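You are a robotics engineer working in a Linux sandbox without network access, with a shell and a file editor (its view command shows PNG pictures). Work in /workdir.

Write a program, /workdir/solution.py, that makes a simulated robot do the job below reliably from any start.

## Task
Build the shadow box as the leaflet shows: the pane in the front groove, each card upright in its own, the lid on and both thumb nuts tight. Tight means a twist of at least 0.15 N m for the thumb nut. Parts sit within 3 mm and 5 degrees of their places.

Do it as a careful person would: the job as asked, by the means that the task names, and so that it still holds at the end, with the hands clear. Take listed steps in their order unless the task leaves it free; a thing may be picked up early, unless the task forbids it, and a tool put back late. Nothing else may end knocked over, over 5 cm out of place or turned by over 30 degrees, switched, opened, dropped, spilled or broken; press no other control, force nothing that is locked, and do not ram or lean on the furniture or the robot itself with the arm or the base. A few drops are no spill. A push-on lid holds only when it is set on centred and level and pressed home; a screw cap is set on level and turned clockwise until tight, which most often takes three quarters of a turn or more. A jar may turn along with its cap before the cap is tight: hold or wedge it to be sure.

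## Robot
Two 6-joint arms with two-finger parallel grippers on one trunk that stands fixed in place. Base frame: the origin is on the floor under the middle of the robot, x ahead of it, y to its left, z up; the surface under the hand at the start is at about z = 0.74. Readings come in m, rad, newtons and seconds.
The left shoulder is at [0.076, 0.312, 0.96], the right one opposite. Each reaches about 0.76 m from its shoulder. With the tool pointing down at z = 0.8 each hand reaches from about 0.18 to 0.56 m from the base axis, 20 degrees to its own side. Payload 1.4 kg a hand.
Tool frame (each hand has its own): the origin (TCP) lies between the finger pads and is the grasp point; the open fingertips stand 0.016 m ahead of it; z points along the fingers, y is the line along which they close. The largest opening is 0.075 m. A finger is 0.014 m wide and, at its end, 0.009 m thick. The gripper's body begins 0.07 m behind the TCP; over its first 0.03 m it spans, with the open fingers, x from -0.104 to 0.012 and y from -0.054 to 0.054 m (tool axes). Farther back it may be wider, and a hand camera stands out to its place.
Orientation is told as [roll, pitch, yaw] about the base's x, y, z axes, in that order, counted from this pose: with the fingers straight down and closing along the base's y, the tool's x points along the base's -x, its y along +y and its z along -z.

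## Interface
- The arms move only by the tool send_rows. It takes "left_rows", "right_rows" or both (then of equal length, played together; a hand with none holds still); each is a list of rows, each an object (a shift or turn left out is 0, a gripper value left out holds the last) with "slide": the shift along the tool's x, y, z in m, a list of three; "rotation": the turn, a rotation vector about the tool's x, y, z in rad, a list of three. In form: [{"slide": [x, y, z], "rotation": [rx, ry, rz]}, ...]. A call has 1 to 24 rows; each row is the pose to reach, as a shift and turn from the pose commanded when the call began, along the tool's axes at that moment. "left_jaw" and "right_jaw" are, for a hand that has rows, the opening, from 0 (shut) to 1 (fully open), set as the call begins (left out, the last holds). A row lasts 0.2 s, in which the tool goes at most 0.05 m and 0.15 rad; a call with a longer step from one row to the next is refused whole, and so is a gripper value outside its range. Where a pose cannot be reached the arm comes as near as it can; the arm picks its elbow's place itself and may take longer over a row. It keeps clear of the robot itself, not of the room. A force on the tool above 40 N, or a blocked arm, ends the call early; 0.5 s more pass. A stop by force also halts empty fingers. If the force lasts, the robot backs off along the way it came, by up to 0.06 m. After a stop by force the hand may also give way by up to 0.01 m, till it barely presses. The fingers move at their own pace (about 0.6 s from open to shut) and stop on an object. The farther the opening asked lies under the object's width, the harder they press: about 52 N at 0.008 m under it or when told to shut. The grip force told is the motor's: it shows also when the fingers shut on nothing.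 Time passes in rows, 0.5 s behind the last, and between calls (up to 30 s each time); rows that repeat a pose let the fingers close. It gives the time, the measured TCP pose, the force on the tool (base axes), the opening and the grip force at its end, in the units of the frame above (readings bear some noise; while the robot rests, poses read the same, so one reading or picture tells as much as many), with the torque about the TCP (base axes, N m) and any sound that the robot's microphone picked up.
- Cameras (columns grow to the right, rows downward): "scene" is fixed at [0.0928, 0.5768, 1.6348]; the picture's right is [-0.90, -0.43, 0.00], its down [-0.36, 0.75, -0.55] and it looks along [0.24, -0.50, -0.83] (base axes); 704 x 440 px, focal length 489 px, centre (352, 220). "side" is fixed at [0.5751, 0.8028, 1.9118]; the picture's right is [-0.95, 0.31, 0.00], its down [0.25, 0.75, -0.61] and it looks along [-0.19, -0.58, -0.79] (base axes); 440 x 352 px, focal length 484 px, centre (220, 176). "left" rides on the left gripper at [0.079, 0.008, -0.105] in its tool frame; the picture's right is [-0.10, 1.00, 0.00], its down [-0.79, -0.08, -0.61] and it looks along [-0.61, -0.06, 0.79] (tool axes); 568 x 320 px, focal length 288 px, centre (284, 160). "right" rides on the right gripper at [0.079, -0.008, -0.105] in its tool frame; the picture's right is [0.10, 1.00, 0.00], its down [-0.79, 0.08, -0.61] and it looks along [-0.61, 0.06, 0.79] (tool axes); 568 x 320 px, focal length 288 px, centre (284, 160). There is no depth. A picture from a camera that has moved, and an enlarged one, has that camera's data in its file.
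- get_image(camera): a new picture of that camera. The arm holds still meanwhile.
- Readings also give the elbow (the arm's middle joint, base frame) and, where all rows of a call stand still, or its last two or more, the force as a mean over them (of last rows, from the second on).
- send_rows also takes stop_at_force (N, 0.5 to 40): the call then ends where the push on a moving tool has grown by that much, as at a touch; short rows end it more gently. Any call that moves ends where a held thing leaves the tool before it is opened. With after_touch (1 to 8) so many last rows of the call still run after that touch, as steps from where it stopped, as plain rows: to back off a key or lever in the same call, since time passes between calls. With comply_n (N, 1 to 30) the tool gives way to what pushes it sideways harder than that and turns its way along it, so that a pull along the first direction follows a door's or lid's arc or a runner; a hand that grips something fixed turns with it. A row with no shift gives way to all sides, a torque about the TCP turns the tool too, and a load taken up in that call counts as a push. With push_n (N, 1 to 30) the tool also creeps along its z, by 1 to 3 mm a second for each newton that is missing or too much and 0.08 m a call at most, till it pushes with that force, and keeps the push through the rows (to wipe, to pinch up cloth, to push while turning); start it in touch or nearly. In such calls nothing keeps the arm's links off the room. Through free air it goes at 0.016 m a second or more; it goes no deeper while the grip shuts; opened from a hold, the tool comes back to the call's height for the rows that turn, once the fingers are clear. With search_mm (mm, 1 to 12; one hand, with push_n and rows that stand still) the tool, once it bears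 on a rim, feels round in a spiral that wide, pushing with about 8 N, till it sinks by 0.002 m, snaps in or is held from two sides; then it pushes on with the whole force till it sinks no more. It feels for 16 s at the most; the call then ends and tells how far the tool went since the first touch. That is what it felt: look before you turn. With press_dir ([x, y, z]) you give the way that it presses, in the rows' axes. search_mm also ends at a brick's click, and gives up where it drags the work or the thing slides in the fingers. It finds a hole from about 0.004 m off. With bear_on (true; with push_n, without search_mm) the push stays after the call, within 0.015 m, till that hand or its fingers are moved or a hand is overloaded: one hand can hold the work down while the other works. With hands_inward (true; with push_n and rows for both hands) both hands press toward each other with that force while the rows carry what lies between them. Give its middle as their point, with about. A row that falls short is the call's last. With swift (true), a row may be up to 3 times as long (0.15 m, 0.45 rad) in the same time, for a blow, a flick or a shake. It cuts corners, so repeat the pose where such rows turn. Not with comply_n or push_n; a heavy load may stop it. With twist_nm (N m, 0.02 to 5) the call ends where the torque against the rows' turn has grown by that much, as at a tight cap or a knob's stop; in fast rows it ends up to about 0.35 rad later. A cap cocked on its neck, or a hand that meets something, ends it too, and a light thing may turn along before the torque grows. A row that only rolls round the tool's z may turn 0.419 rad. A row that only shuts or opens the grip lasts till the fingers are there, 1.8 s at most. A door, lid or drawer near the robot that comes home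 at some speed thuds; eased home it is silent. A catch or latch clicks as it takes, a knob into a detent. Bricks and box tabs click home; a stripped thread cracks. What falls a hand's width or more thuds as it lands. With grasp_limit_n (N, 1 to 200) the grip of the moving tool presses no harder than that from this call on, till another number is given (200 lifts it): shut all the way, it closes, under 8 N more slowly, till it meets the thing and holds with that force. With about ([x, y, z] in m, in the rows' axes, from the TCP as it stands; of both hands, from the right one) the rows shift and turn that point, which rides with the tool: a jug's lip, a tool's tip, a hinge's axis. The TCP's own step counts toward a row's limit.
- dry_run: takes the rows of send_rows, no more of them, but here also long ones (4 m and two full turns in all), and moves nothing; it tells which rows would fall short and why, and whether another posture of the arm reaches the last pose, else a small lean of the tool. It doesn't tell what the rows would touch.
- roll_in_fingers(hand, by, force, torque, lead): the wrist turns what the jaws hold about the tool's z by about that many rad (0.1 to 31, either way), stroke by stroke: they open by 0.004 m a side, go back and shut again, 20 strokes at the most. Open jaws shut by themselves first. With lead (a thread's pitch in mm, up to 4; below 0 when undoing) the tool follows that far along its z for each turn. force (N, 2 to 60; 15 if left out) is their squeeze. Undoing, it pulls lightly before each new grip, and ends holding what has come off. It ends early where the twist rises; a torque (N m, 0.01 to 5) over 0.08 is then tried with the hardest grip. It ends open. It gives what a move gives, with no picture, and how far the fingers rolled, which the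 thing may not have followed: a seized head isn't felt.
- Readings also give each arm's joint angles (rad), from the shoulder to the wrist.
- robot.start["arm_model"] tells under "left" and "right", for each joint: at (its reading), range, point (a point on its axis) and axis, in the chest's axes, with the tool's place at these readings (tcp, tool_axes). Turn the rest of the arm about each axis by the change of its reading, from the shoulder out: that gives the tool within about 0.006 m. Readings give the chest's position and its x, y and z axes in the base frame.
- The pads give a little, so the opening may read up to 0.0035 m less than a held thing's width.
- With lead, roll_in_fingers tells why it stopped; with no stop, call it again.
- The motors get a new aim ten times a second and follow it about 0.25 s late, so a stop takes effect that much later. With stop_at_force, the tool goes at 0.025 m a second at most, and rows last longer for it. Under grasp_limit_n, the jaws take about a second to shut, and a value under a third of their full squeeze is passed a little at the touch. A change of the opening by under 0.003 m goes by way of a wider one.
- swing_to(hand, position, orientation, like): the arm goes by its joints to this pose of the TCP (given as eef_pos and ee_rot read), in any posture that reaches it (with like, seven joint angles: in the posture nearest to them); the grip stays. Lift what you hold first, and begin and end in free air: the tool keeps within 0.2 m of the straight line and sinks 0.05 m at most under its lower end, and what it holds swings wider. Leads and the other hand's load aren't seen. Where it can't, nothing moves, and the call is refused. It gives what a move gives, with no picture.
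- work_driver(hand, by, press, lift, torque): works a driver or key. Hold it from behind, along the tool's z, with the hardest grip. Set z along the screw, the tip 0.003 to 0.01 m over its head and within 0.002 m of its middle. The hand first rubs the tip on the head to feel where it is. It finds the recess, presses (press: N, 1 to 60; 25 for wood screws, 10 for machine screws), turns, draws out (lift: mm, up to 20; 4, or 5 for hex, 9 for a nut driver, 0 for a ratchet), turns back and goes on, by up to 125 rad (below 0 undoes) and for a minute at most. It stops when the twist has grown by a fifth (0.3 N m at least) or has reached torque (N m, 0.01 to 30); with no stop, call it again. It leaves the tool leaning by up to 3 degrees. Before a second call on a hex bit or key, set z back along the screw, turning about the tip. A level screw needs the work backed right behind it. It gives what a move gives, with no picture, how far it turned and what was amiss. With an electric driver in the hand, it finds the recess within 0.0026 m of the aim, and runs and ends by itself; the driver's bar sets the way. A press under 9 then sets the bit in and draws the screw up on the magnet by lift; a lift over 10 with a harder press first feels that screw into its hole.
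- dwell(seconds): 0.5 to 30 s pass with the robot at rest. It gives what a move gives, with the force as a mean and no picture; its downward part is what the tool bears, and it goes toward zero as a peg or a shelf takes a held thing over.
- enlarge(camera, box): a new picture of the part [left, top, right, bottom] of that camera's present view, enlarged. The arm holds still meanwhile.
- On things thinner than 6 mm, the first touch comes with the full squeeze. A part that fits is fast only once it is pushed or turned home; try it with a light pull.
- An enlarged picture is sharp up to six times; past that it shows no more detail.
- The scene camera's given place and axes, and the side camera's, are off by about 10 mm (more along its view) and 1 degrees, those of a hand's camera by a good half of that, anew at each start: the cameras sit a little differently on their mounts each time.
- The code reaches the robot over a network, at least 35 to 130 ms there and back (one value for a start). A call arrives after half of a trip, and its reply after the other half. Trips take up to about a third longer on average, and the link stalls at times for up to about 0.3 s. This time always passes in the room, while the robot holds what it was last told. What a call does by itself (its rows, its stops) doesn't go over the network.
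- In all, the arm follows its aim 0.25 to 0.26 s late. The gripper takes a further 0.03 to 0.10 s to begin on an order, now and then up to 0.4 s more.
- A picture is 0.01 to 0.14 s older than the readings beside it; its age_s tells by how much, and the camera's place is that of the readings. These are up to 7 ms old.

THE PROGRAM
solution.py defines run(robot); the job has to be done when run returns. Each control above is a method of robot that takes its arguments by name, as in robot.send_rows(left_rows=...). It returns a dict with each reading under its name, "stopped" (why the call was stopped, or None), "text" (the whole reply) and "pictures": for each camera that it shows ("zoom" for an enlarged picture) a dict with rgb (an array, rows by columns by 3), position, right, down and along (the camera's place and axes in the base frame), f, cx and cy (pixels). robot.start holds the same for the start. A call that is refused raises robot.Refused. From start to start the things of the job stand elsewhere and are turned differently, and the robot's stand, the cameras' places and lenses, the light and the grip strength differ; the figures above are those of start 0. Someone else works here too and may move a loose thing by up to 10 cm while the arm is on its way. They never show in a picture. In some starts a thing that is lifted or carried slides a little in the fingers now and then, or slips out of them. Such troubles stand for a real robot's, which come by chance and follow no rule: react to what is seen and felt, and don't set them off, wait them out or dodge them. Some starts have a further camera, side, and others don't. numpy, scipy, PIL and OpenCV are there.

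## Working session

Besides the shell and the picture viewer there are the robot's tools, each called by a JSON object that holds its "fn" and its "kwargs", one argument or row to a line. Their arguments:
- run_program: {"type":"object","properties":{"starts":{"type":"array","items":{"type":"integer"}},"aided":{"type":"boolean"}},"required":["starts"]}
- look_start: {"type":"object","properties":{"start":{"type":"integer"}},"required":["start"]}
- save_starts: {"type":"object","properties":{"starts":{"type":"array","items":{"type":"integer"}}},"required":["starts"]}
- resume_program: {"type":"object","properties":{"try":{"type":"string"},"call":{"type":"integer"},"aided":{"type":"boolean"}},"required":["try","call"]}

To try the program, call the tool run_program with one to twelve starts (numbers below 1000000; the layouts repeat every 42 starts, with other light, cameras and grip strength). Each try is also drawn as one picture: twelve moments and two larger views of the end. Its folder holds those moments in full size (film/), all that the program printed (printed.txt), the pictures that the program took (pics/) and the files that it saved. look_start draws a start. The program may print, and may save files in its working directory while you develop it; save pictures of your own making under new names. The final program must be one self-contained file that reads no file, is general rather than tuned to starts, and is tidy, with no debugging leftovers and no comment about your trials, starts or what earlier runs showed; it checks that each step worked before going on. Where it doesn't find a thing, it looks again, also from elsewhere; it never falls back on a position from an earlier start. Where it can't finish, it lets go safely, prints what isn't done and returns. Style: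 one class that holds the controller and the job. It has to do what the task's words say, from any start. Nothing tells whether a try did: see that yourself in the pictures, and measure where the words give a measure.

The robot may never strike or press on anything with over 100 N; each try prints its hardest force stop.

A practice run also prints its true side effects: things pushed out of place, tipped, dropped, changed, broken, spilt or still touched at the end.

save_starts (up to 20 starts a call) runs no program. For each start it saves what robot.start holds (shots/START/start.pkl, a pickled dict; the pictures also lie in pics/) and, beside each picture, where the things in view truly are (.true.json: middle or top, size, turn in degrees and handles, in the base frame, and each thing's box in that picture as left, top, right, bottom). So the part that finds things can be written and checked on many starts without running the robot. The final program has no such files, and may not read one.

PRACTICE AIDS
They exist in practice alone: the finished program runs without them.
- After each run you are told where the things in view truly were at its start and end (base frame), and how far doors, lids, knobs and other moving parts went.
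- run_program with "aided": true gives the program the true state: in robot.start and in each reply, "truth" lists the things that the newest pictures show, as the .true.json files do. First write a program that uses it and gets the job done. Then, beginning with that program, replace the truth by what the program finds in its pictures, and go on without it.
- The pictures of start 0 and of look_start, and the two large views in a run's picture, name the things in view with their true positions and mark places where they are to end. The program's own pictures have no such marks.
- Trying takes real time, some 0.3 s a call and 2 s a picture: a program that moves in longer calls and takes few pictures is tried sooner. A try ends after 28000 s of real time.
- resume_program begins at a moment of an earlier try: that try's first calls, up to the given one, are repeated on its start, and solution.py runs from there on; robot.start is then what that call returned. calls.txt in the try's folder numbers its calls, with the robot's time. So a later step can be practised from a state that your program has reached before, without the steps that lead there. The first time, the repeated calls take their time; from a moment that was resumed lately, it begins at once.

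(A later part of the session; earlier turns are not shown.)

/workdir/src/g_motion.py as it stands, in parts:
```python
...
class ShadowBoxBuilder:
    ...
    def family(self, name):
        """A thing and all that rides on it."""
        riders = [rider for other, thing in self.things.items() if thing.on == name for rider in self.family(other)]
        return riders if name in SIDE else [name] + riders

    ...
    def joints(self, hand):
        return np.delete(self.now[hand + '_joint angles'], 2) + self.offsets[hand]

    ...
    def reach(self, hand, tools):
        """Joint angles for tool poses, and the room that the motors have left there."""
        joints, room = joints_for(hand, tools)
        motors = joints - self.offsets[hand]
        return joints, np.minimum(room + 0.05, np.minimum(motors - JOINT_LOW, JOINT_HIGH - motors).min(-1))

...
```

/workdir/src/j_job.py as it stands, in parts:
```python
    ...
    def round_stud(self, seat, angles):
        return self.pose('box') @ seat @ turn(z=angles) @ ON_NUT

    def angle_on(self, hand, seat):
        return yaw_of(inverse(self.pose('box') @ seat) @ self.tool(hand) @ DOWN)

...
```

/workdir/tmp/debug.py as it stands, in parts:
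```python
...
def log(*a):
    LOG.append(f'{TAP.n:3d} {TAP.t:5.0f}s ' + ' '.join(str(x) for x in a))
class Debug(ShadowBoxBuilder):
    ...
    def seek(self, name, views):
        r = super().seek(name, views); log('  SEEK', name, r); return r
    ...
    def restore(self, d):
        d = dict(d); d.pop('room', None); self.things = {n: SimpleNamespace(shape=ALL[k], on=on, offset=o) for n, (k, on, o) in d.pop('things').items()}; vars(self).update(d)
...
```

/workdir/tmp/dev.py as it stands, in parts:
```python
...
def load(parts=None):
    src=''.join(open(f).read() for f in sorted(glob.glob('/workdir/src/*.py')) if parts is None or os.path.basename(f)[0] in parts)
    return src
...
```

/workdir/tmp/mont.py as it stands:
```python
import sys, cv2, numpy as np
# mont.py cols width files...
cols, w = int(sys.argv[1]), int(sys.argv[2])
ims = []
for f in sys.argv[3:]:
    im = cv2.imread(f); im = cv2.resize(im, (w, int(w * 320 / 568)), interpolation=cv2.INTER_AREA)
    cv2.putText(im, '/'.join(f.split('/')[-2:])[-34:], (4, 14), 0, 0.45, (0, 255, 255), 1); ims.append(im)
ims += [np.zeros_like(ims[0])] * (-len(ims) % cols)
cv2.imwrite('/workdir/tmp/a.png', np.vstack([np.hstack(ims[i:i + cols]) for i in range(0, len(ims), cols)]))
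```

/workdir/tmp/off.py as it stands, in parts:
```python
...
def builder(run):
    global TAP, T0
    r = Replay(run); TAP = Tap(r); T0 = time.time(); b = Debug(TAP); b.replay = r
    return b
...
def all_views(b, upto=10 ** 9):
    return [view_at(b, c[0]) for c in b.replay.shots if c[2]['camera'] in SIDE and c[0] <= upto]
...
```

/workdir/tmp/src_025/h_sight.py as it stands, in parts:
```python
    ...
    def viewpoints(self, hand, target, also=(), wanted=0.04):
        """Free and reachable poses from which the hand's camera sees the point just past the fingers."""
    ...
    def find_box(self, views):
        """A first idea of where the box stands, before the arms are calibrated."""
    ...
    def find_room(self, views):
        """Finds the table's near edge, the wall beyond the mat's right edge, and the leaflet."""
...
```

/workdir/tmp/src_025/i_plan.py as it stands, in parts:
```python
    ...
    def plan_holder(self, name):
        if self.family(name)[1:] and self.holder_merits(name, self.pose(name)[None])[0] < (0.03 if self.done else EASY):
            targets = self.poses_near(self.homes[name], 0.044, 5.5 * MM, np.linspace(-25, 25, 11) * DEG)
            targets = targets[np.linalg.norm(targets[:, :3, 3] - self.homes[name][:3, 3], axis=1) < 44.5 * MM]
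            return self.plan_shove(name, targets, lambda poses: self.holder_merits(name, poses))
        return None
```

```bash
cd /workdir; grep -n "before second nut" -A400 runs/026_start126/log.txt | grep -v "    slide\|  find \|travel" | cut -c1-200; free -g; nproc; ls runs/026_start140/pics | tail -3; ls runs/026_start140/film | head -3; dmesg 2>/dev/null | tail -5
```

```text
613:519   906s ==  before second nut real 1560s cpu 253s
614-519   906s GRASP second nut right [-0 0 20] tilt -0
622-527   918s   grasped True w 24.5
630-534   934s   ALIGN True [3.2 -5.9 39.9][-0.9 -0.6 0.2] mid believed [3.2 -5.8 39.9] true [2.2 -6.1 41.0] tilt 1
639-541   941s   ALIGN True [-3.1 0.0 12.1][-0.0 1.3 -0.1] mid believed [-3.0 0.0 12.1] true [-2.7 -0.7 12.0] tilt 1
647-547   946s   ALIGN True [0.1 1.2 13.0][-0.1 0.3 -0.1] mid believed [0.1 1.2 13.0] true [-0.3 0.7 12.0] tilt 1
652-550   949s   ALIGN True [0.4 0.2 6.4][-0.1 0.8 -0.1] mid believed [0.5 0.2 6.4] true [0.5 -0.5 6.0] tilt 0
655-552   957s   RANGE right [0.80 -1.70]
659-557   969s   regrip [0.1 -0.0 -0.4][0.1 -0.2 0.2] w 24.3 true [0.5 -0.5 6.0] yaw 66.0 tilt 0 box [0.437, 0.03] 84.0
660-558   974s   roll 2.49 False w 24.2 F [2.0 1.3 1.5] T [0.02 0.10 0.04]
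662-562   982s   regrip [-0.7 1.2 1.8][-0.3 0.4 0.2] w 24.5 true [0.9 0.8 5.0] yaw -74.0 tilt 0 box [0.437, 0.03] 85.0
663-563   986s   roll 2.48 False w 24.5 F [2.8 1.5 -0.4] T [0.35 -0.04 0.05]
666-568   996s   regrip [-0.1 1.8 -1.5][-0.3 0.3 0.3] w 24.6 true [-0.5 -0.9 5.0] yaw 145.0 tilt 0 box [0.438, 0.03] 85.0
667-569  1001s   roll 2.48 False w 24.4 F [3.6 0.5 3.0] T [0.21 0.06 0.06]
670-574  1010s   regrip [0.3 0.8 2.1][0.3 0.1 0.5] w 23.9 true [0.9 0.2 5.0] yaw 1.0 tilt 0 box [0.438, 0.029] 86.0
671-575  1015s   roll 2.48 False w 22.9 F [4.7 2.5 0.1] T [0.04 0.06 0.05]
676-582  1027s   regrip [-0.1 0.9 -0.5][-0.1 0.4 0.2] w 23.3 true [-0.2 -0.1 4.0] yaw -147.0 tilt 0 box [0.44, 0.029] 87.0
677-583  1032s   roll 2.49 False w 22.8 F [4.6 3.3 1.4] T [-0.04 0.17 0.04]
680-588  1042s   regrip [1.4 -0.2 -1.3][0.1 0.4 0.4] w 23.0 true [-0.2 -0.1 4.0] yaw 76.0 tilt 0 box [0.44, 0.029] 87.0
681-589  1046s   roll 2.48 False w 23.2 F [5.2 2.2 2.7] T [0.04 0.15 0.08]
685-595  1057s   regrip [0.8 0.7 -0.1][-0.0 0.4 0.4] w 23.9 true [0.0 0.2 4.0] yaw -59.0 tilt 0 box [0.441, 0.028] 88.0
686-596  1062s   roll 2.48 False w 23.2 F [5.4 4.0 2.0] T [0.01 0.22 0.01]
691-603  1073s   regrip [0.0 0.9 0.3][-0.0 0.1 0.3] w 24.0 true [0.0 0.2 3.0] yaw 167.0 tilt 0 box [0.442, 0.028] 88.0
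692-604  1078s   roll 2.48 False w 23.1 F [-0.4 -0.2 0.4] T [0.24 0.01 0.04]
694-608  1086s   regrip [1.0 0.2 0.3][0.2 0.5 0.3] w 23.7 true [0.7 -1.0 3.0] yaw 33.0 tilt 0 box [0.442, 0.027] 88.0
695-609  1091s   roll 2.49 False w 23.0 F [6.2 3.1 1.8] T [0.06 0.28 0.01]
698-614  1101s   regrip [0.8 1.0 -0.2][0.1 0.5 0.5] w 24.1 true [-0.3 -0.7 2.0] yaw -103.0 tilt 0 box [0.442, 0.027] 88.0
699-615  1106s   roll 2.49 False w 23.0 F [5.0 3.0 2.0] T [-0.05 0.19 0.03]
701-619  1115s   regrip [0.3 1.0 1.0][0.1 0.4 0.4] w 23.7 true [0.2 0.6 2.0] yaw 123.0 tilt 0 box [0.442, 0.027] 89.0
702-620  1119s   roll 2.48 False w 23.0 F [3.7 1.6 -0.3] T [0.09 0.00 0.06]
708-628  1131s   regrip [-0.4 0.9 -2.5][0.0 0.1 0.9] w 24.0 true [-0.1 -0.4 2.0] yaw -12.0 tilt 0 box [0.443, 0.027] 89.0
709-629  1136s   roll 2.47 False w 23.1 F [4.6 1.4 6.1] T [-0.06 0.05 0.06]
716-637  1151s   regrip [-0.6 0.5 0.9][0.3 0.1 1.8] w 23.5 true [0.0 0.0 1.0] yaw -146.0 tilt 0 box [0.445, 0.027] 90.0
717-638  1155s   roll 2.46 False w 22.6 F [4.6 3.1 2.8] T [0.03 0.26 0.02]
723-646  1168s   regrip [1.0 1.6 -0.1][0.5 0.1 3.4] w 23.1 true [-0.2 -0.6 1.0] yaw 80.0 tilt 0 box [0.446, 0.026] 91.0
724-647  1172s   roll 2.43 False w 22.6 F [3.7 2.1 5.2] T [-0.03 -0.08 0.05]
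731-655  1187s   regrip [-0.2 2.7 1.0][0.8 -0.2 8.4] w 24.3 true [-0.7 -0.8 1.0] yaw -38.0 tilt 0 box [0.452, 0.026] 95.0
734-657  1193s DONE ['backing', 'sky', 'mountain', 'hill', 'village', 'fir', 'snow', 'pane', 'lid', 'first nut']
735-657  1193s end real 1825s cpu 288s
               total        used        free      shared  buff/cache   available
Mem:               3           0           1           0           1           3
Swap:              0           0           0
2
054_right.png
055_scene.json
055_scene.png
00_0s.png
01_5s.png
02_17s.png
```

```bash
cd /workdir; for s in 130 132 138 169 173 175 176 184; do echo "== $s"; grep "TIGHTEN\|RANGE" runs/026_start$s/log.txt | cut -c1-170; done; head -30 runs/025_start140/log.txt | cut -c1-170
```

```text
== 130
394   642s   RANGE right [1.75 -0.75]
494   879s   TIGHTEN False [1.4 0.6 5.2][0.2 -0.2 31.1] true [-0.2 -0.3 0.0] yaw 1.0 tilt 0 box [0.441, -0.027] 91.0
501   889s   TIGHTEN True [0.5 -0.5 1.2][0.2 -0.6 1.1] true [0.0 0.0 0.0] yaw -8.0 tilt 0 box [0.441, -0.027] 90.0
530   938s   RANGE left [0.75 -0.70]
691  1224s   TIGHTEN True [0.4 -0.3 1.2][-1.1 -0.4 15.4] true [0.3 -0.9 0.0] yaw -7.0 tilt 0 box [0.441, -0.026] 90.0
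== 132
361   636s   RANGE right [1.05 -1.45]
454   865s   TIGHTEN True [0.6 0.4 0.4][-0.3 0.9 14.0] true [0.2 0.7 0.0] yaw -81.0 tilt 0 box [0.369, -0.046] 150.0
485   914s   RANGE right [0.65 -1.85]
573  1144s   TIGHTEN True [0.8 -0.3 1.4][-0.1 1.3 19.0] true [-0.2 -0.7 0.0] yaw 25.0 tilt 0 box [0.369, -0.046] 150.0
== 138
422   702s   RANGE right [0.80 -1.70]
523   942s   TIGHTEN True [3.1 2.8 2.0][-0.3 1.5 27.4] true [0.5 0.6 0.0] yaw -179.0 tilt 0 box [0.267, -0.033] -92.0
552   995s   RANGE right [1.70 -0.80]
650  1226s   TIGHTEN True [1.0 0.1 1.9][-0.2 -0.5 18.0] true [-0.5 -0.3 0.0] yaw 37.0 tilt 0 box [0.267, -0.035] -91.0
== 169
343   574s   RANGE right [1.85 -0.65]
460   820s   TIGHTEN True [1.1 -0.9 1.0][0.7 -0.4 10.9] true [-0.2 -0.0 0.0] yaw -15.0 tilt 0 box [0.302, -0.016] -61.0
495   873s   RANGE right [1.80 -0.70]
592  1105s   TIGHTEN False [1.4 0.2 4.6][0.1 -0.5 27.6] true [-0.2 0.2 0.0] yaw 25.0 tilt 0 box [0.303, -0.017] -60.0
600  1116s   TIGHTEN True [0.9 -1.0 1.0][0.2 -0.3 -0.5] true [-0.2 0.2 0.0] yaw 5.0 tilt 0 box [0.303, -0.017] -60.0
== 173
467   720s   RANGE right [0.90 -1.60]
583   962s   TIGHTEN True [0.4 0.1 1.6][-0.5 0.7 12.5] true [0.3 0.2 0.0] yaw 126.0 tilt 0 box [0.385, -0.122] -124.0
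610  1009s   RANGE right [1.80 -0.70]
712  1243s   TIGHTEN True [1.2 -1.4 1.2][0.7 -0.4 11.6] true [0.3 0.5 0.0] yaw 51.0 tilt 0 box [0.384, -0.119] -122.0
== 175
389   631s   RANGE right [1.50 -1.00]
487   862s   TIGHTEN True [2.3 -0.6 1.8][0.0 0.0 26.0] true [1.5 0.2 0.0] yaw 14.0 tilt 0 box [0.368, -0.074] 105.0
514   910s   RANGE right [1.55 -0.95]
606  1133s   TIGHTEN True [1.4 -2.2 0.9][0.3 -0.1 10.7] true [-0.4 -0.8 0.0] yaw 58.0 tilt 0 box [0.369, -0.073] 104.0
== 176
373   586s   RANGE right [1.65 -0.85]
469   815s   TIGHTEN True [0.8 -0.5 1.2][0.4 -0.2 13.3] true [0.4 0.4 0.0] yaw 156.0 tilt 0 box [0.398, -0.12] 91.0
502   885s   RANGE right [0.80 -1.70]
603  1121s   TIGHTEN False [2.5 2.5 4.5][-0.5 1.4 28.1] true [0.0 0.0 0.0] yaw 71.0 tilt 0 box [0.398, -0.118] 90.0
610  1131s   TIGHTEN True [0.7 0.7 1.5][-0.4 1.0 -0.8] true [0.0 0.0 0.0] yaw 51.0 tilt 0 box [0.398, -0.118] 90.0
== 184
345   555s   RANGE right [0.90 -1.60]
434   778s   TIGHTEN True [0.1 0.3 0.9][-0.2 0.9 6.5] true [-0.2 0.3 0.0] yaw -126.0 tilt 0 box [0.295, -0.061] 165.0
469   855s   RANGE right [0.95 -1.55]
586  1100s   TIGHTEN False [1.7 3.9 3.8][-1.0 1.2 30.4] true [-0.1 -0.8 0.0] yaw -56.0 tilt 0 box [0.292, -0.05] 159.0
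593  1110s   TIGHTEN True [0.4 0.1 0.9][-0.4 0.5 0.3] true [-0.1 -0.8 0.0] yaw -66.0 tilt 0 box [0.292, -0.05] 159.0
 44    65s cal 10 of 14 [-1.1 0.2 0.6 -1.6 0.9 1.3] [0.2 0.1 -0.5 -2.4 0.4 2.5]
 44    65s cal 12 of 14 [-0.9 0.2 0.6 -1.4 0.9 2.0] [0.4 -0.1 -0.0 -2.6 0.4 2.2]
 44    65s   find village holder 4 share 0.36 n 1785  11.6s
 44    65s   SEEK village holder True
 44    65s   find pane holder 4 share 0.49 n 958  7.6s
 44    65s   SEEK pane holder True
 44    65s   find lid 4 share 0.51 n 358  1.9s
 44    65s   SEEK lid True
 44    65s   find first nut 14 share 0.47 n 276  2.9s
 44    65s   SEEK first nut True
 44    65s   find second nut 14 share 0.42 n 213  2.9s
 44    65s   SEEK second nut True
 45    65s box [0.317 -0.118 0.740] -173 err [10.1 3.5 2.0] 1.1 tilt 0 ['studs']
 45    65s village holder [0.429 0.161 0.737] -64 err [5.7 4.8 -2.6] 0.2 tilt 0 ['village', 'snow', 'mountain', 'backing']
 45    65s pane holder [0.407 -0.301 0.738] -75 err [12.0 2.4 -2.2] 0.3 tilt 0 ['pane', 'fir', 'hill', 'sky']
 45    65s lid [0.240 0.158 0.742] 93 err [1.1 2.5 1.7] 1.3 tilt 0 []
 45    65s first nut [0.252 -0.353 0.741] 1 err [11.6 -0.4 0.6] -76.5 tilt 0 []
 45    65s second nut [0.199 -0.315 0.741] 3 err [10.7 -0.3 1.1] 7.7 tilt 0 []
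 45    65s leaflet [0.612 -0.155 0.740] -96 err [-69.8 19.5 -98.0] -1.0 tilt 0 []
 45    65s wall -0.5400000000000001
 45    65s ==  survey real 445s cpu 69s
 45    65s ==  before backing real 445s cpu 69s
 45    65s SHOVE box [-29.9 -54.3 0.0][0.0 0.0 -37.1]
 45    65s GRASP box right [-77 0 110] tilt -0
 47   117s     travel r [0.393 -0.108 0.905] left [1.4 0.9 -1.7] room 0.32 free 21 w 50.1
 48   117s   find box [48] share 0.80 n 542 [1.5 0.1 1.4][-0.1 -0.5 0.1] 0.3s
 49   119s     slide r [0.9 0.5 -31.9] left [0.6 0.8 1.9][0.0 0.3 -0.1] F [0.1 -0.4 1.5] w 50.1
 50   120s     slide r [-0.8 -0.7 -25.9] left [-0.7 -1.6 1.1][0.1 0.2 -0.1] F [0.5 0.1 0.2] w 50.1
 51   121s     slide r [1.5 0.9 -1.1] left [-0.6 -1.3 0.7][0.0 -0.2 -0.1] F [-1.6 -1.2 0.7] w 50.1
 52   123s   grasped True w 24.5
```

```bash
cd /workdir; cat > tmp/mem.py <<'EOF'
exec(open('/workdir/tmp/off.py').read())
import resource, tracemalloc
rss = lambda: resource.getrusage(resource.RUSAGE_SELF).ru_maxrss // 1024
print('import', rss())
b = builder('/workdir/runs/026_start169'); b.draw = lambda *a: None
st = b.replay.states; k = min(st); b.restore(st[k]); print('loaded', rss())
def peak(tag, f):
    tracemalloc.start(); t = time.process_time(); r = f(); print(tag, tracemalloc.get_traced_memory()[1] >> 20, 'MB', f'{time.process_time() - t:.1f}s', rss()); tracemalloc.stop(); return r
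views = peak('views', lambda: all_views(b, k))
peak('plan_box', b.plan_box)
peak('holder', lambda: b.plan_holder('village holder'))
peak('viewpoints', lambda: b.viewpoints('left', np.array([.35, 0, .85])))
for n in ('first nut', 'pane holder', 'lid'):
    for m in b.family(n): del b.things[m]
    peak('seek ' + n, lambda: b.seek(n, views if 'nut' in n else views[:4]))
peak('room', lambda: b.find_room(views))
peak('box', lambda: b.find_box(views[:4]))
EOF
python tmp/mem.py
```

```text
import 100
loaded 129
views 32 MB 0.3s 153
plan_box 564 MB 21.9s 714
holder 0 MB 0.0s 714
viewpoints 46 MB 1.2s 714
seek first nut 33 MB 7.5s 714
seek pane holder 133 MB 15.5s 714
seek lid 68 MB 3.7s 714
room 32 MB 1.9s 714
box 32 MB 8.1s 714
```

```bash
cd /workdir; cat > tmp/o5.py <<'EOF'
exec(open('/workdir/tmp/off.py').read())
b = builder('/workdir/runs/026_start126'); b.draw = lambda *a: None
st = b.replay.states; k = max(st); print(k); b.restore(st[k]); b.now = [x[3] for x in b.replay.calls if x[0] <= k and 'left_joint angles' in x[3]][-1]
print(b.joints('right') - b.offsets['right'], b.aim['right'], b.sag['right'])
seat = b.things['second nut'].offset
print(b.angle_on('right', seat))
j, room = b.reach('right', b.round_stud(seat, np.linspace(0.8, -1.7, 12))); print(np.c_[j - b.offsets['right'], room])
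EOF
python tmp/o5.py
```

```text
655
[ 0.628  0.724  1.189  1.213  1.559 -2.047] [ 0.6235  0.7173  1.2096  1.2088  1.5712 -2.055 ] [-0.004  -0.0047  0.0187 -0.0117  0.0062 -0.0092]
0.6537644124547294
[[ 0.6274  0.7193  1.1923  1.2237  1.569  -2.194  -0.135 ]
 [ 0.6381  0.7606  1.1218  1.2528  1.5689 -1.956   0.103 ]
 [ 0.6439  0.8092  1.0373  1.2886  1.5689 -1.7229  0.2474]
 [ 0.6448  0.8643  0.9395  1.3313  1.5689 -1.4948  0.2047]
 [ 0.6409  0.9257  0.8283  1.3811  1.5689 -1.2714  0.1549]
 [ 0.6327  0.994   0.7017  1.4396  1.5689 -1.0523  0.0964]
 [ 0.6209  1.0733  0.5508  1.5113  1.569  -0.8368  0.0247]
 [ 0.6062  1.2051  0.2902  1.6401  1.5691 -0.6243 -0.1041]
 [ 0.5891  1.2359  0.2342  1.6656  1.5691 -0.4141 -0.1296]
 [ 0.5706  1.238   0.2342  1.6637  1.5692 -0.2054 -0.1277]
 [ 0.5513  1.2389  0.2342  1.663   1.5693  0.0026 -0.127 ]
 [ 0.532   1.2384  0.2342  1.6637  1.5694  0.2106 -0.1277]]
```

```bash
cd /workdir; ls runs/026_start171/pics | tail -6; ls runs/026_start171/film; python tmp/mont.py 2 850 $(ls runs/026_start171/pics/*.png | tail -2) runs/026_start177/f405_firstnut.jpg $(ls runs/026_start171/film/*.png | tail -1)
```

```text
343_right.json
343_right.png
349_scene.json
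349_scene.png
354_right.json
354_right.png
00_0s.png
01_22s.png
02_42s.png
03_93s.png
04_120s.png
05_153s.png
06_188s.png
07_237s.png
08_297s.png
09_378s.png
10_446s.png
11_511s.png
```

View /workdir/tmp/a.png

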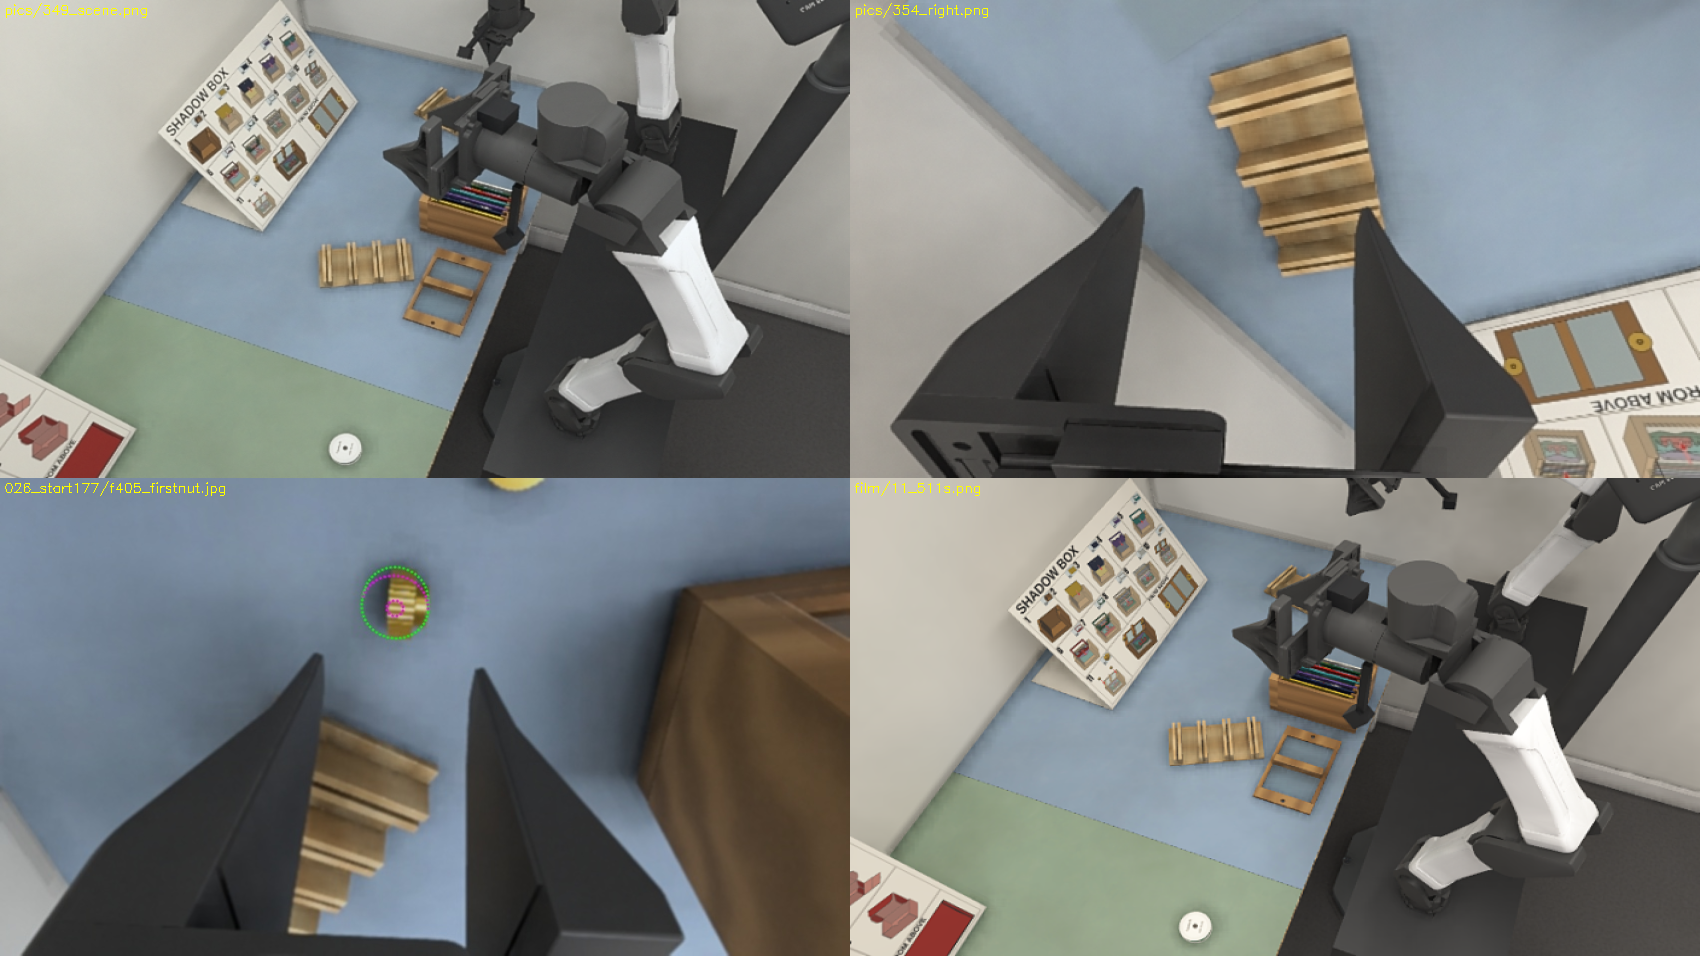

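```bash
cd /workdir; cat > tmp/sl.py <<'EOF'
import re, glob, sys, numpy as np
for f in sorted(glob.glob('runs/02[2-9]_start*/log.txt') + glob.glob('runs/03*_start*/log.txt')):
    name = None; out = []; n = 0
    for l in open(f):
        m = re.search(r'GRASP (.*) (left|right) ', l)
        if m: name, hand = m[1], m[2]; n += 'holder' not in name and name != 'box'
        m = re.search(r'find (left|right) \[.*share (\S+) n (\d+) \[(.*?)\]\[(.*?)\]', l)
        if m and float(m[2]) > .4:
            t, r = np.array(m[4].split(), float), np.array(m[5].split(), float)
            if np.linalg.norm(t) > 6 or abs(r[1]) > 3.5: out.append(f'{name}:{t.round().astype(int)}{r[1]:.0f}d')
        if 'SLIPPED' in l: out.append('SLIP ' + name)
    if out: print(f[5:-8], n, ' '.join(out)[:230])
print(len(glob.glob('runs/02[2-9]_start*/log.txt')))
EOF
python tmp/sl.py; python - <<'EOF'
import pickle
for run, n in (('026_start171', 310), ('026_start177', 376)):
    st, calls = pickle.load(open(f'/workdir/runs/{run}/dump.pkl', 'rb'))
    for c in calls:
        if c[0] in (n - 1, n): print(run, c[0], c[2], {k: c[3][k] for k in c[3] if k.startswith('right') and 'joint' not in k and 'elbow' not in k or k == 't'})
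EOF
```

```text
023_start44 7 snow:[-4  0  4]-0d
023_start46 11 lid:[0 0 6]2d
023_start54 11 hill:[5 1 5]-4d
023_start55 10 snow:[7 0 0]0d first nut:[ 3  0 -4]-5d
024_start101 8 sky:[6 0 1]-5d fir:[-2  0 10]0d snow:[ 7  0 -6]1d
024_start97 9 snow:[  7   0 -10]-1d
024_start99 5 SLIP village
025_start132 8 pane:[15  0 -6]-1d
025_start139 12 snow:[ 6  0 -9]-1d
025_start140 8 sky:[0 0 7]2d
025_start143 11 lid:[-7  0  0]0d lid:[7 0 0]0d
025_start144 11 second nut:[-1  0  0]22d
026_start130 12 backing:[3 0 4]4d SLIP first nut
026_start138 13 SLIP hill lid:[-1  0  6]-0d
026_start171 8 SLIP pane
026_start173 14 mountain:[-14   0  -3]-1d snow:[ 6  0 -6]1d snow:[ 6  0 -6]0d
026_start175 12 village:[0 0 6]0d pane:[0 0 6]2d
026_start177 14 SLIP first nut first nut:[ 2  0 -2]-24d
026_start184 11 second nut:[-3  0 -1]19d second nut:[-4  0 -2]24d second nut:[-5  0  0]21d
46
026_start171 309 {'right_jaw': 0.0, 'right_rows': 3} {'t': 497.4, 'right_eef_pos': [0.4134, -0.3423, 0.8466], 'right_ee_rot': [0.0, -0.23, -1.864], 'right_ft_force': [0.0, -0.3, 0.0], 'right_mean force': [0.25, -0.03, 0.34], 'right_wrist_torque': [-0.01, 0.03, -0.04], 'right_grip_width': 0.0017, 'right_finger_force': 54.0}
026_start171 310 {'right_rows': 9} {'t': 499.8, 'right_eef_pos': [0.4143, -0.3424, 0.9754], 'right_ee_rot': [0.0, -0.23, -1.864], 'right_ft_force': [0.3, 0.5, -1.0], 'right_wrist_torque': [-0.01, -0.04, -0.06], 'right_grip_width': 0.0, 'right_finger_force': 41.9}
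026_start177 375 {'right_jaw': 0.0, 'right_rows': 3} {'t': 615.7, 'right_eef_pos': [0.3443, -0.2492, 0.7597], 'right_ee_rot': [-0.018, -0.012, -0.012], 'right_ft_force': [-0.3, -0.3, 1.3], 'right_mean force': [-0.42, -0.02, 1.79], 'right_wrist_torque': [0.03, 0.03, 0.01], 'right_grip_width': 0.0231, 'right_finger_force': 51.1}
026_start177 376 {'right_rows': 9} {'t': 618.2, 'right_eef_pos': [0.3457, -0.2495, 0.8729], 'right_ee_rot': [-0.016, -0.014, -0.012], 'right_ft_force': [-0.9, 0.5, 0.7], 'right_wrist_torque': [0.02, 0.03, 0.05], 'right_grip_width': 0.0001, 'right_finger_force': 39.5}
```

```bash
cd /workdir; for s in 130 138; do grep -B7 -A14 "SLIPPED" runs/026_start$s/log.txt | cut -c1-250; echo; done; grep -B6 -A4 SLIPPED runs/024_start99/log.txt | cut -c1-250;  grep -A42 "before second nut" runs/026_start184/log.txt | grep -v "find box\|travel" | cut -c1-170
```

```text
360   593s   find first nut [360] share 0.44 n 39 [1.3 1.3 0.2][0.0 0.0 1.1] 0.1s
360   593s   find first nut [360] share 0.44 n 40 [1.3 1.3 0.1][0.0 0.0 1.1] 0.2s
361   595s     slide r [1.5 0.4 -31.9] left [-0.3 -0.8 -0.4][0.1 0.3 -0.4] F [-0.9 -1.2 0.8] w 43.6
362   596s     slide r [0.8 0.2 -23.6] left [0.1 -1.1 0.9][0.1 0.3 -0.3] F [-0.6 -0.1 1.1] w 43.6
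363   598s   grasped True w 24.2
364   600s     slide r [0.0 0.0 130.0] left [1.3 2.3 -2.9][-0.1 0.1 0.2] F [-0.9 -0.3 -2.5] w 24.2
365   603s   ! send_rows | heard: thud stopped in row 11 (right hand): the held thing left the tool; the commanded pose is now the measured one
365   603s SLIPPED ['first nut']
365   603s ==  slipped real 1243s cpu 217s
366   603s [{'name': 'thumb nut', 'centre': [0.283, -0.085, 0.747], 'size': [0.026, 0.026, 0.014], 'yaw': 65.0, 'tilt': 0, 'foot_top_z': [0.74, 0.754]}, {'name': 'thumb nut', 'centre': [0.316, -0.143, 0.747], 'size': [0.026, 0.026, 0.014], 'yaw': 17.
368   606s     slide r [0.0 0.0 60.0] left [0.5 -0.4 0.0][0.0 0.2 0.1] F [-0.7 -1.0 -0.6] w 44.2
368   606s HUNT first nut
369   608s     travel l [0.200 0.200 1.000] left [-2.9 1.4 2.1] room 0.06 free 100 w 75.1
372   611s     travel r [0.200 -0.200 1.000] left [-0.5 0.8 0.3] room 0.04 free 87 w 74.8
374   612s   find first nut [371, 374] share 0.63 n 117 [-2.1 -36.1 3.2][-0.0 0.1 0.3] 0.4s
374   612s   find first nut [371] share 0.72 n 69 [-1.8 -36.5 2.7][-0.1 0.2 0.3] 0.1s
374   612s   find first nut [374] share 0.62 n 56 [-1.9 -34.8 2.3][-0.1 0.1 0.3] 0.1s
374   612s   SEEK first nut True
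374   612s ==  before first nut real 1251s cpu 218s
374   612s GRASP first nut right [-0 0 20] tilt -0
375   615s     travel r [0.310 -0.141 0.818] left [-1.0 -0.7 -0.9] room 0.67 free 35 w 44.2
376   615s   find first nut [376] share 0.53 n 47 [2.4 5.4 -3.4][0.0 -0.0 0.3] 0.1s

150   274s     travel l [0.365 0.230 1.115] left [-1.8 0.9 -2.3] room 0.54 free 100 w 74.9
151   278s     travel r [0.415 -0.265 0.902] left [0.4 -1.9 1.2] room 0.43 free 38 w 33.6
152   278s   find pane holder [152] share 0.63 n 411 [1.6 -0.4 -0.2][-0.1 0.5 -0.5] 0.2s
153   280s     slide r [0.1 -4.6 -30.1] left [-1.0 -1.8 -1.4][0.2 -0.1 -0.4] F [0.2 0.1 0.8] w 33.6
154   281s     slide r [1.8 0.5 -22.4] left [0.2 0.3 -0.4][0.1 -0.1 -0.3] F [0.0 -0.2 1.0] w 33.6
155   283s   grasped True w 1.5
156   285s   ! send_rows | stopped in row 8 (right hand): the held thing left the tool; the commanded pose is now the measured one
156   285s SLIPPED ['hill']
156   285s ==  slipped real 727s cpu 126s
157   285s [{'name': 'hill card', 'centre': [0.413, -0.265, 0.796], 'size': [0.14, 0.003, 0.1], 'yaw': -92.0, 'tilt': 0, 'foot_top_z': [0.746, 0.846]}]
159   288s     slide r [0.0 0.0 57.5] left [0.9 3.2 -0.1][-0.4 0.0 0.3] F [-3.7 0.1 -1.5] w 16.2
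160   294s     travel r [0.398 -0.239 0.926] left [1.3 -1.5 0.0] room 0.31 free 59 w 74.7
162   294s   find pane holder [162] share 0.59 n 527 [-3.7 0.3 -0.3][0.5 0.1 0.6] 0.3s
162   294s   find hill [162] share 0.64 n 236 [1.3 0.6 -0.3][0.2 -0.9 -0.4] 0.1s
162   294s ==  before hill real 739s cpu 127s
162   294s GRASP hill right [5 -0 101] tilt -20
163   300s     travel r [0.414 -0.264 0.902] left [-0.0 2.3 0.4] room 0.44 free 35 w 34.0
164   300s   find pane holder [164] share 0.61 n 412 [3.7 -0.1 0.1][-0.5 -0.2 -0.6] 0.3s
165   301s     slide r [0.7 -1.2 -30.7] left [1.9 -0.4 1.5][0.0 -0.2 0.1] F [-1.3 0.7 1.3] w 34.0
166   303s     slide r [0.4 -1.2 -26.1] left [1.5 0.0 1.5][-0.0 -0.2 0.1] F [-0.2 -0.1 0.8] w 34.0
167   304s     slide r [-0.1 -0.9 -1.9] left [0.3 0.2 0.3][-0.1 0.0 0.1] F [-1.2 -0.5 1.4] w 34.0
168   305s   grasped True w 1.7

182   327s     travel l [0.443 0.189 0.902] left [1.5 -0.4 0.3] room 0.62 free 38 w 33.8
183   327s   find village holder [183] share 0.70 n 321 [0.3 -0.3 -1.8][-0.0 0.0 -0.2] 0.3s
184   329s     slide l [1.4 -0.6 -32.5] left [-1.1 2.1 -0.0][-0.2 -0.4 0.3] F [-0.2 0.1 1.0] w 33.8
185   331s     slide l [2.2 -0.7 -23.5] left [-0.9 0.1 0.7][-0.1 -0.4 0.2] F [0.5 -0.4 1.3] w 33.8
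186   332s   grasped True w 1.6
187   335s   ! send_rows | stopped in row 9 (left hand): the held thing left the tool; the commanded pose is now the measured one
187   335s SLIPPED ['village']
187   335s ==  slipped real 877s cpu 139s
188   335s [{'name': 'village card', 'centre': [0.467, 0.175, 0.809], 'size': [0.14, 0.003, 0.1], 'yaw': -83.0, 'tilt': 32, 'foot_top_z': [0.766, 0.852]}]
190   338s     slide l [0.0 0.0 60.0] left [1.5 -0.4 0.6][0.1 0.1 -0.2] F [-2.7 0.1 -1.3] w 16.4
191   343s     travel l [0.425 0.209 0.922] left [0.4 0.0 1.1] room 0.33 free 56 w 74.7
440   785s ==  before second nut real 1411s cpu 225s
440   785s GRASP second nut right [3 -2 19] tilt 13
443   795s   find second nut [443] share 0.60 n 53 [-2.6 1.3 0.3][0.1 -0.0 -1.1] 0.1s
444   796s     slide r [0.9 0.8 -31.0] left [-2.2 1.8 0.5][-0.3 -0.2 0.0] F [0.5 1.4 0.9] w 43.9
445   798s     slide r [2.7 -0.1 -25.0] left [-1.9 0.8 -0.5][-0.0 0.0 -0.5] F [-1.1 0.3 0.7] w 43.9
446   799s     slide r [1.9 -0.7 0.1] left [-0.9 -0.2 -0.2][-0.0 0.2 -0.3] F [-0.3 -0.6 0.1] w 43.9
447   800s   grasped True w 22.9
448   803s     slide r [0.0 0.0 130.0] left [-0.2 -0.8 -0.7][0.1 0.1 0.1] F [0.8 -0.8 -1.5] w 22.9
454   815s   find right [454, 453] share 0.42 n 45 [0.9 -0.2 -0.4][0.0 0.5 -0.0] 0.1s
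454   815s   ALIGN True [0.3 -3.6 40.3][-0.8 -0.4 -0.6] mid believed [0.3 -3.5 40.3] true [-1.1 -4.7 40.0] tilt 1
455   819s     slide r [-1.1 -3.6 -27.3] left [2.1 1.3 1.3][0.4 0.3 -0.3] F [0.8 1.0 0.1] w 22.9
456   820s     slide r [0.2 -2.7 -0.8] left [1.9 1.2 0.0][0.4 0.3 -0.2] F [0.4 1.7 -0.4] w 22.9
457   820s     slide r [-0.0 -2.2 0.4] left [1.7 0.1 -0.4][0.2 0.2 -0.0] F [1.5 1.7 -0.2] w 22.9
458   821s     slide r [0.8 -1.3 0.8] left [0.6 0.1 -1.0][0.3 0.1 -0.1] F [0.3 2.4 0.0] w 22.9
459   822s     slide r [0.1 -0.3 1.1] left [0.3 0.3 -0.9][0.3 0.0 -0.1] F [-0.3 2.1 -0.6] w 22.9
461   822s   find right [461, 460] share 0.39 n 41 [-0.5 -0.1 -0.1][-0.0 2.0 -0.0] 0.2s
461   822s   find right [461, 460] share 0.42 n 37 [-3.0 0.1 -1.3][-0.1 19.1 0.0] 1.0s
461   822s   ALIGN True [-0.4 -0.0 11.8][1.4 1.5 -0.1] mid believed [-0.2 -0.2 11.8] true [-1.2 -0.6 12.0] tilt 1
462   826s     slide r [-0.1 -0.6 -8.7] left [-0.9 1.0 4.6][-0.8 -0.5 0.2] F [-1.3 3.8 9.4] w 23.2
464   826s   find right [464, 463] share 0.38 n 41 [0.0 -0.0 0.1][-0.1 -0.4 -0.0] 0.1s
464   826s   find right [464, 463] share 0.44 n 40 [-3.7 0.0 -1.7][-0.1 23.9 0.0] 0.9s
464   826s   ALIGN True [-0.6 -0.3 8.8][-0.4 0.4 0.7] mid believed [-0.6 -0.2 8.8] true [-1.2 -0.6 9.0] tilt 1
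465   846s   ! send_rows | the right tool went since the first touch: [-0.0027, 0.0002, -0.0037]
467   846s   find right [467, 466] share 0.38 n 40 [-0.2 0.2 -0.3][-0.1 0.5 0.0] 0.1s
467   846s   find right [467, 466] share 0.41 n 38 [-4.7 -0.1 -0.4][0.0 21.2 -0.0] 0.8s
467   846s   ALIGN True [0.4 1.5 6.0][1.7 2.6 1.4] mid believed [0.7 1.3 6.0] true [0.8 -0.1 6.0] tilt 0
469   855s     slide r [1.5 1.7 -0.0] left [-2.0 0.3 -0.3][0.6 -0.2 1.2] F [1.0 -0.7 8.0] w 23.2
469   855s   RANGE right [0.95 -1.55]
473   861s     slide r [5.3 -3.3 8.0] left [3.3 2.4 -5.1][-0.9 1.1 -0.8] F [0.7 1.0 0.4] w 40.1
```

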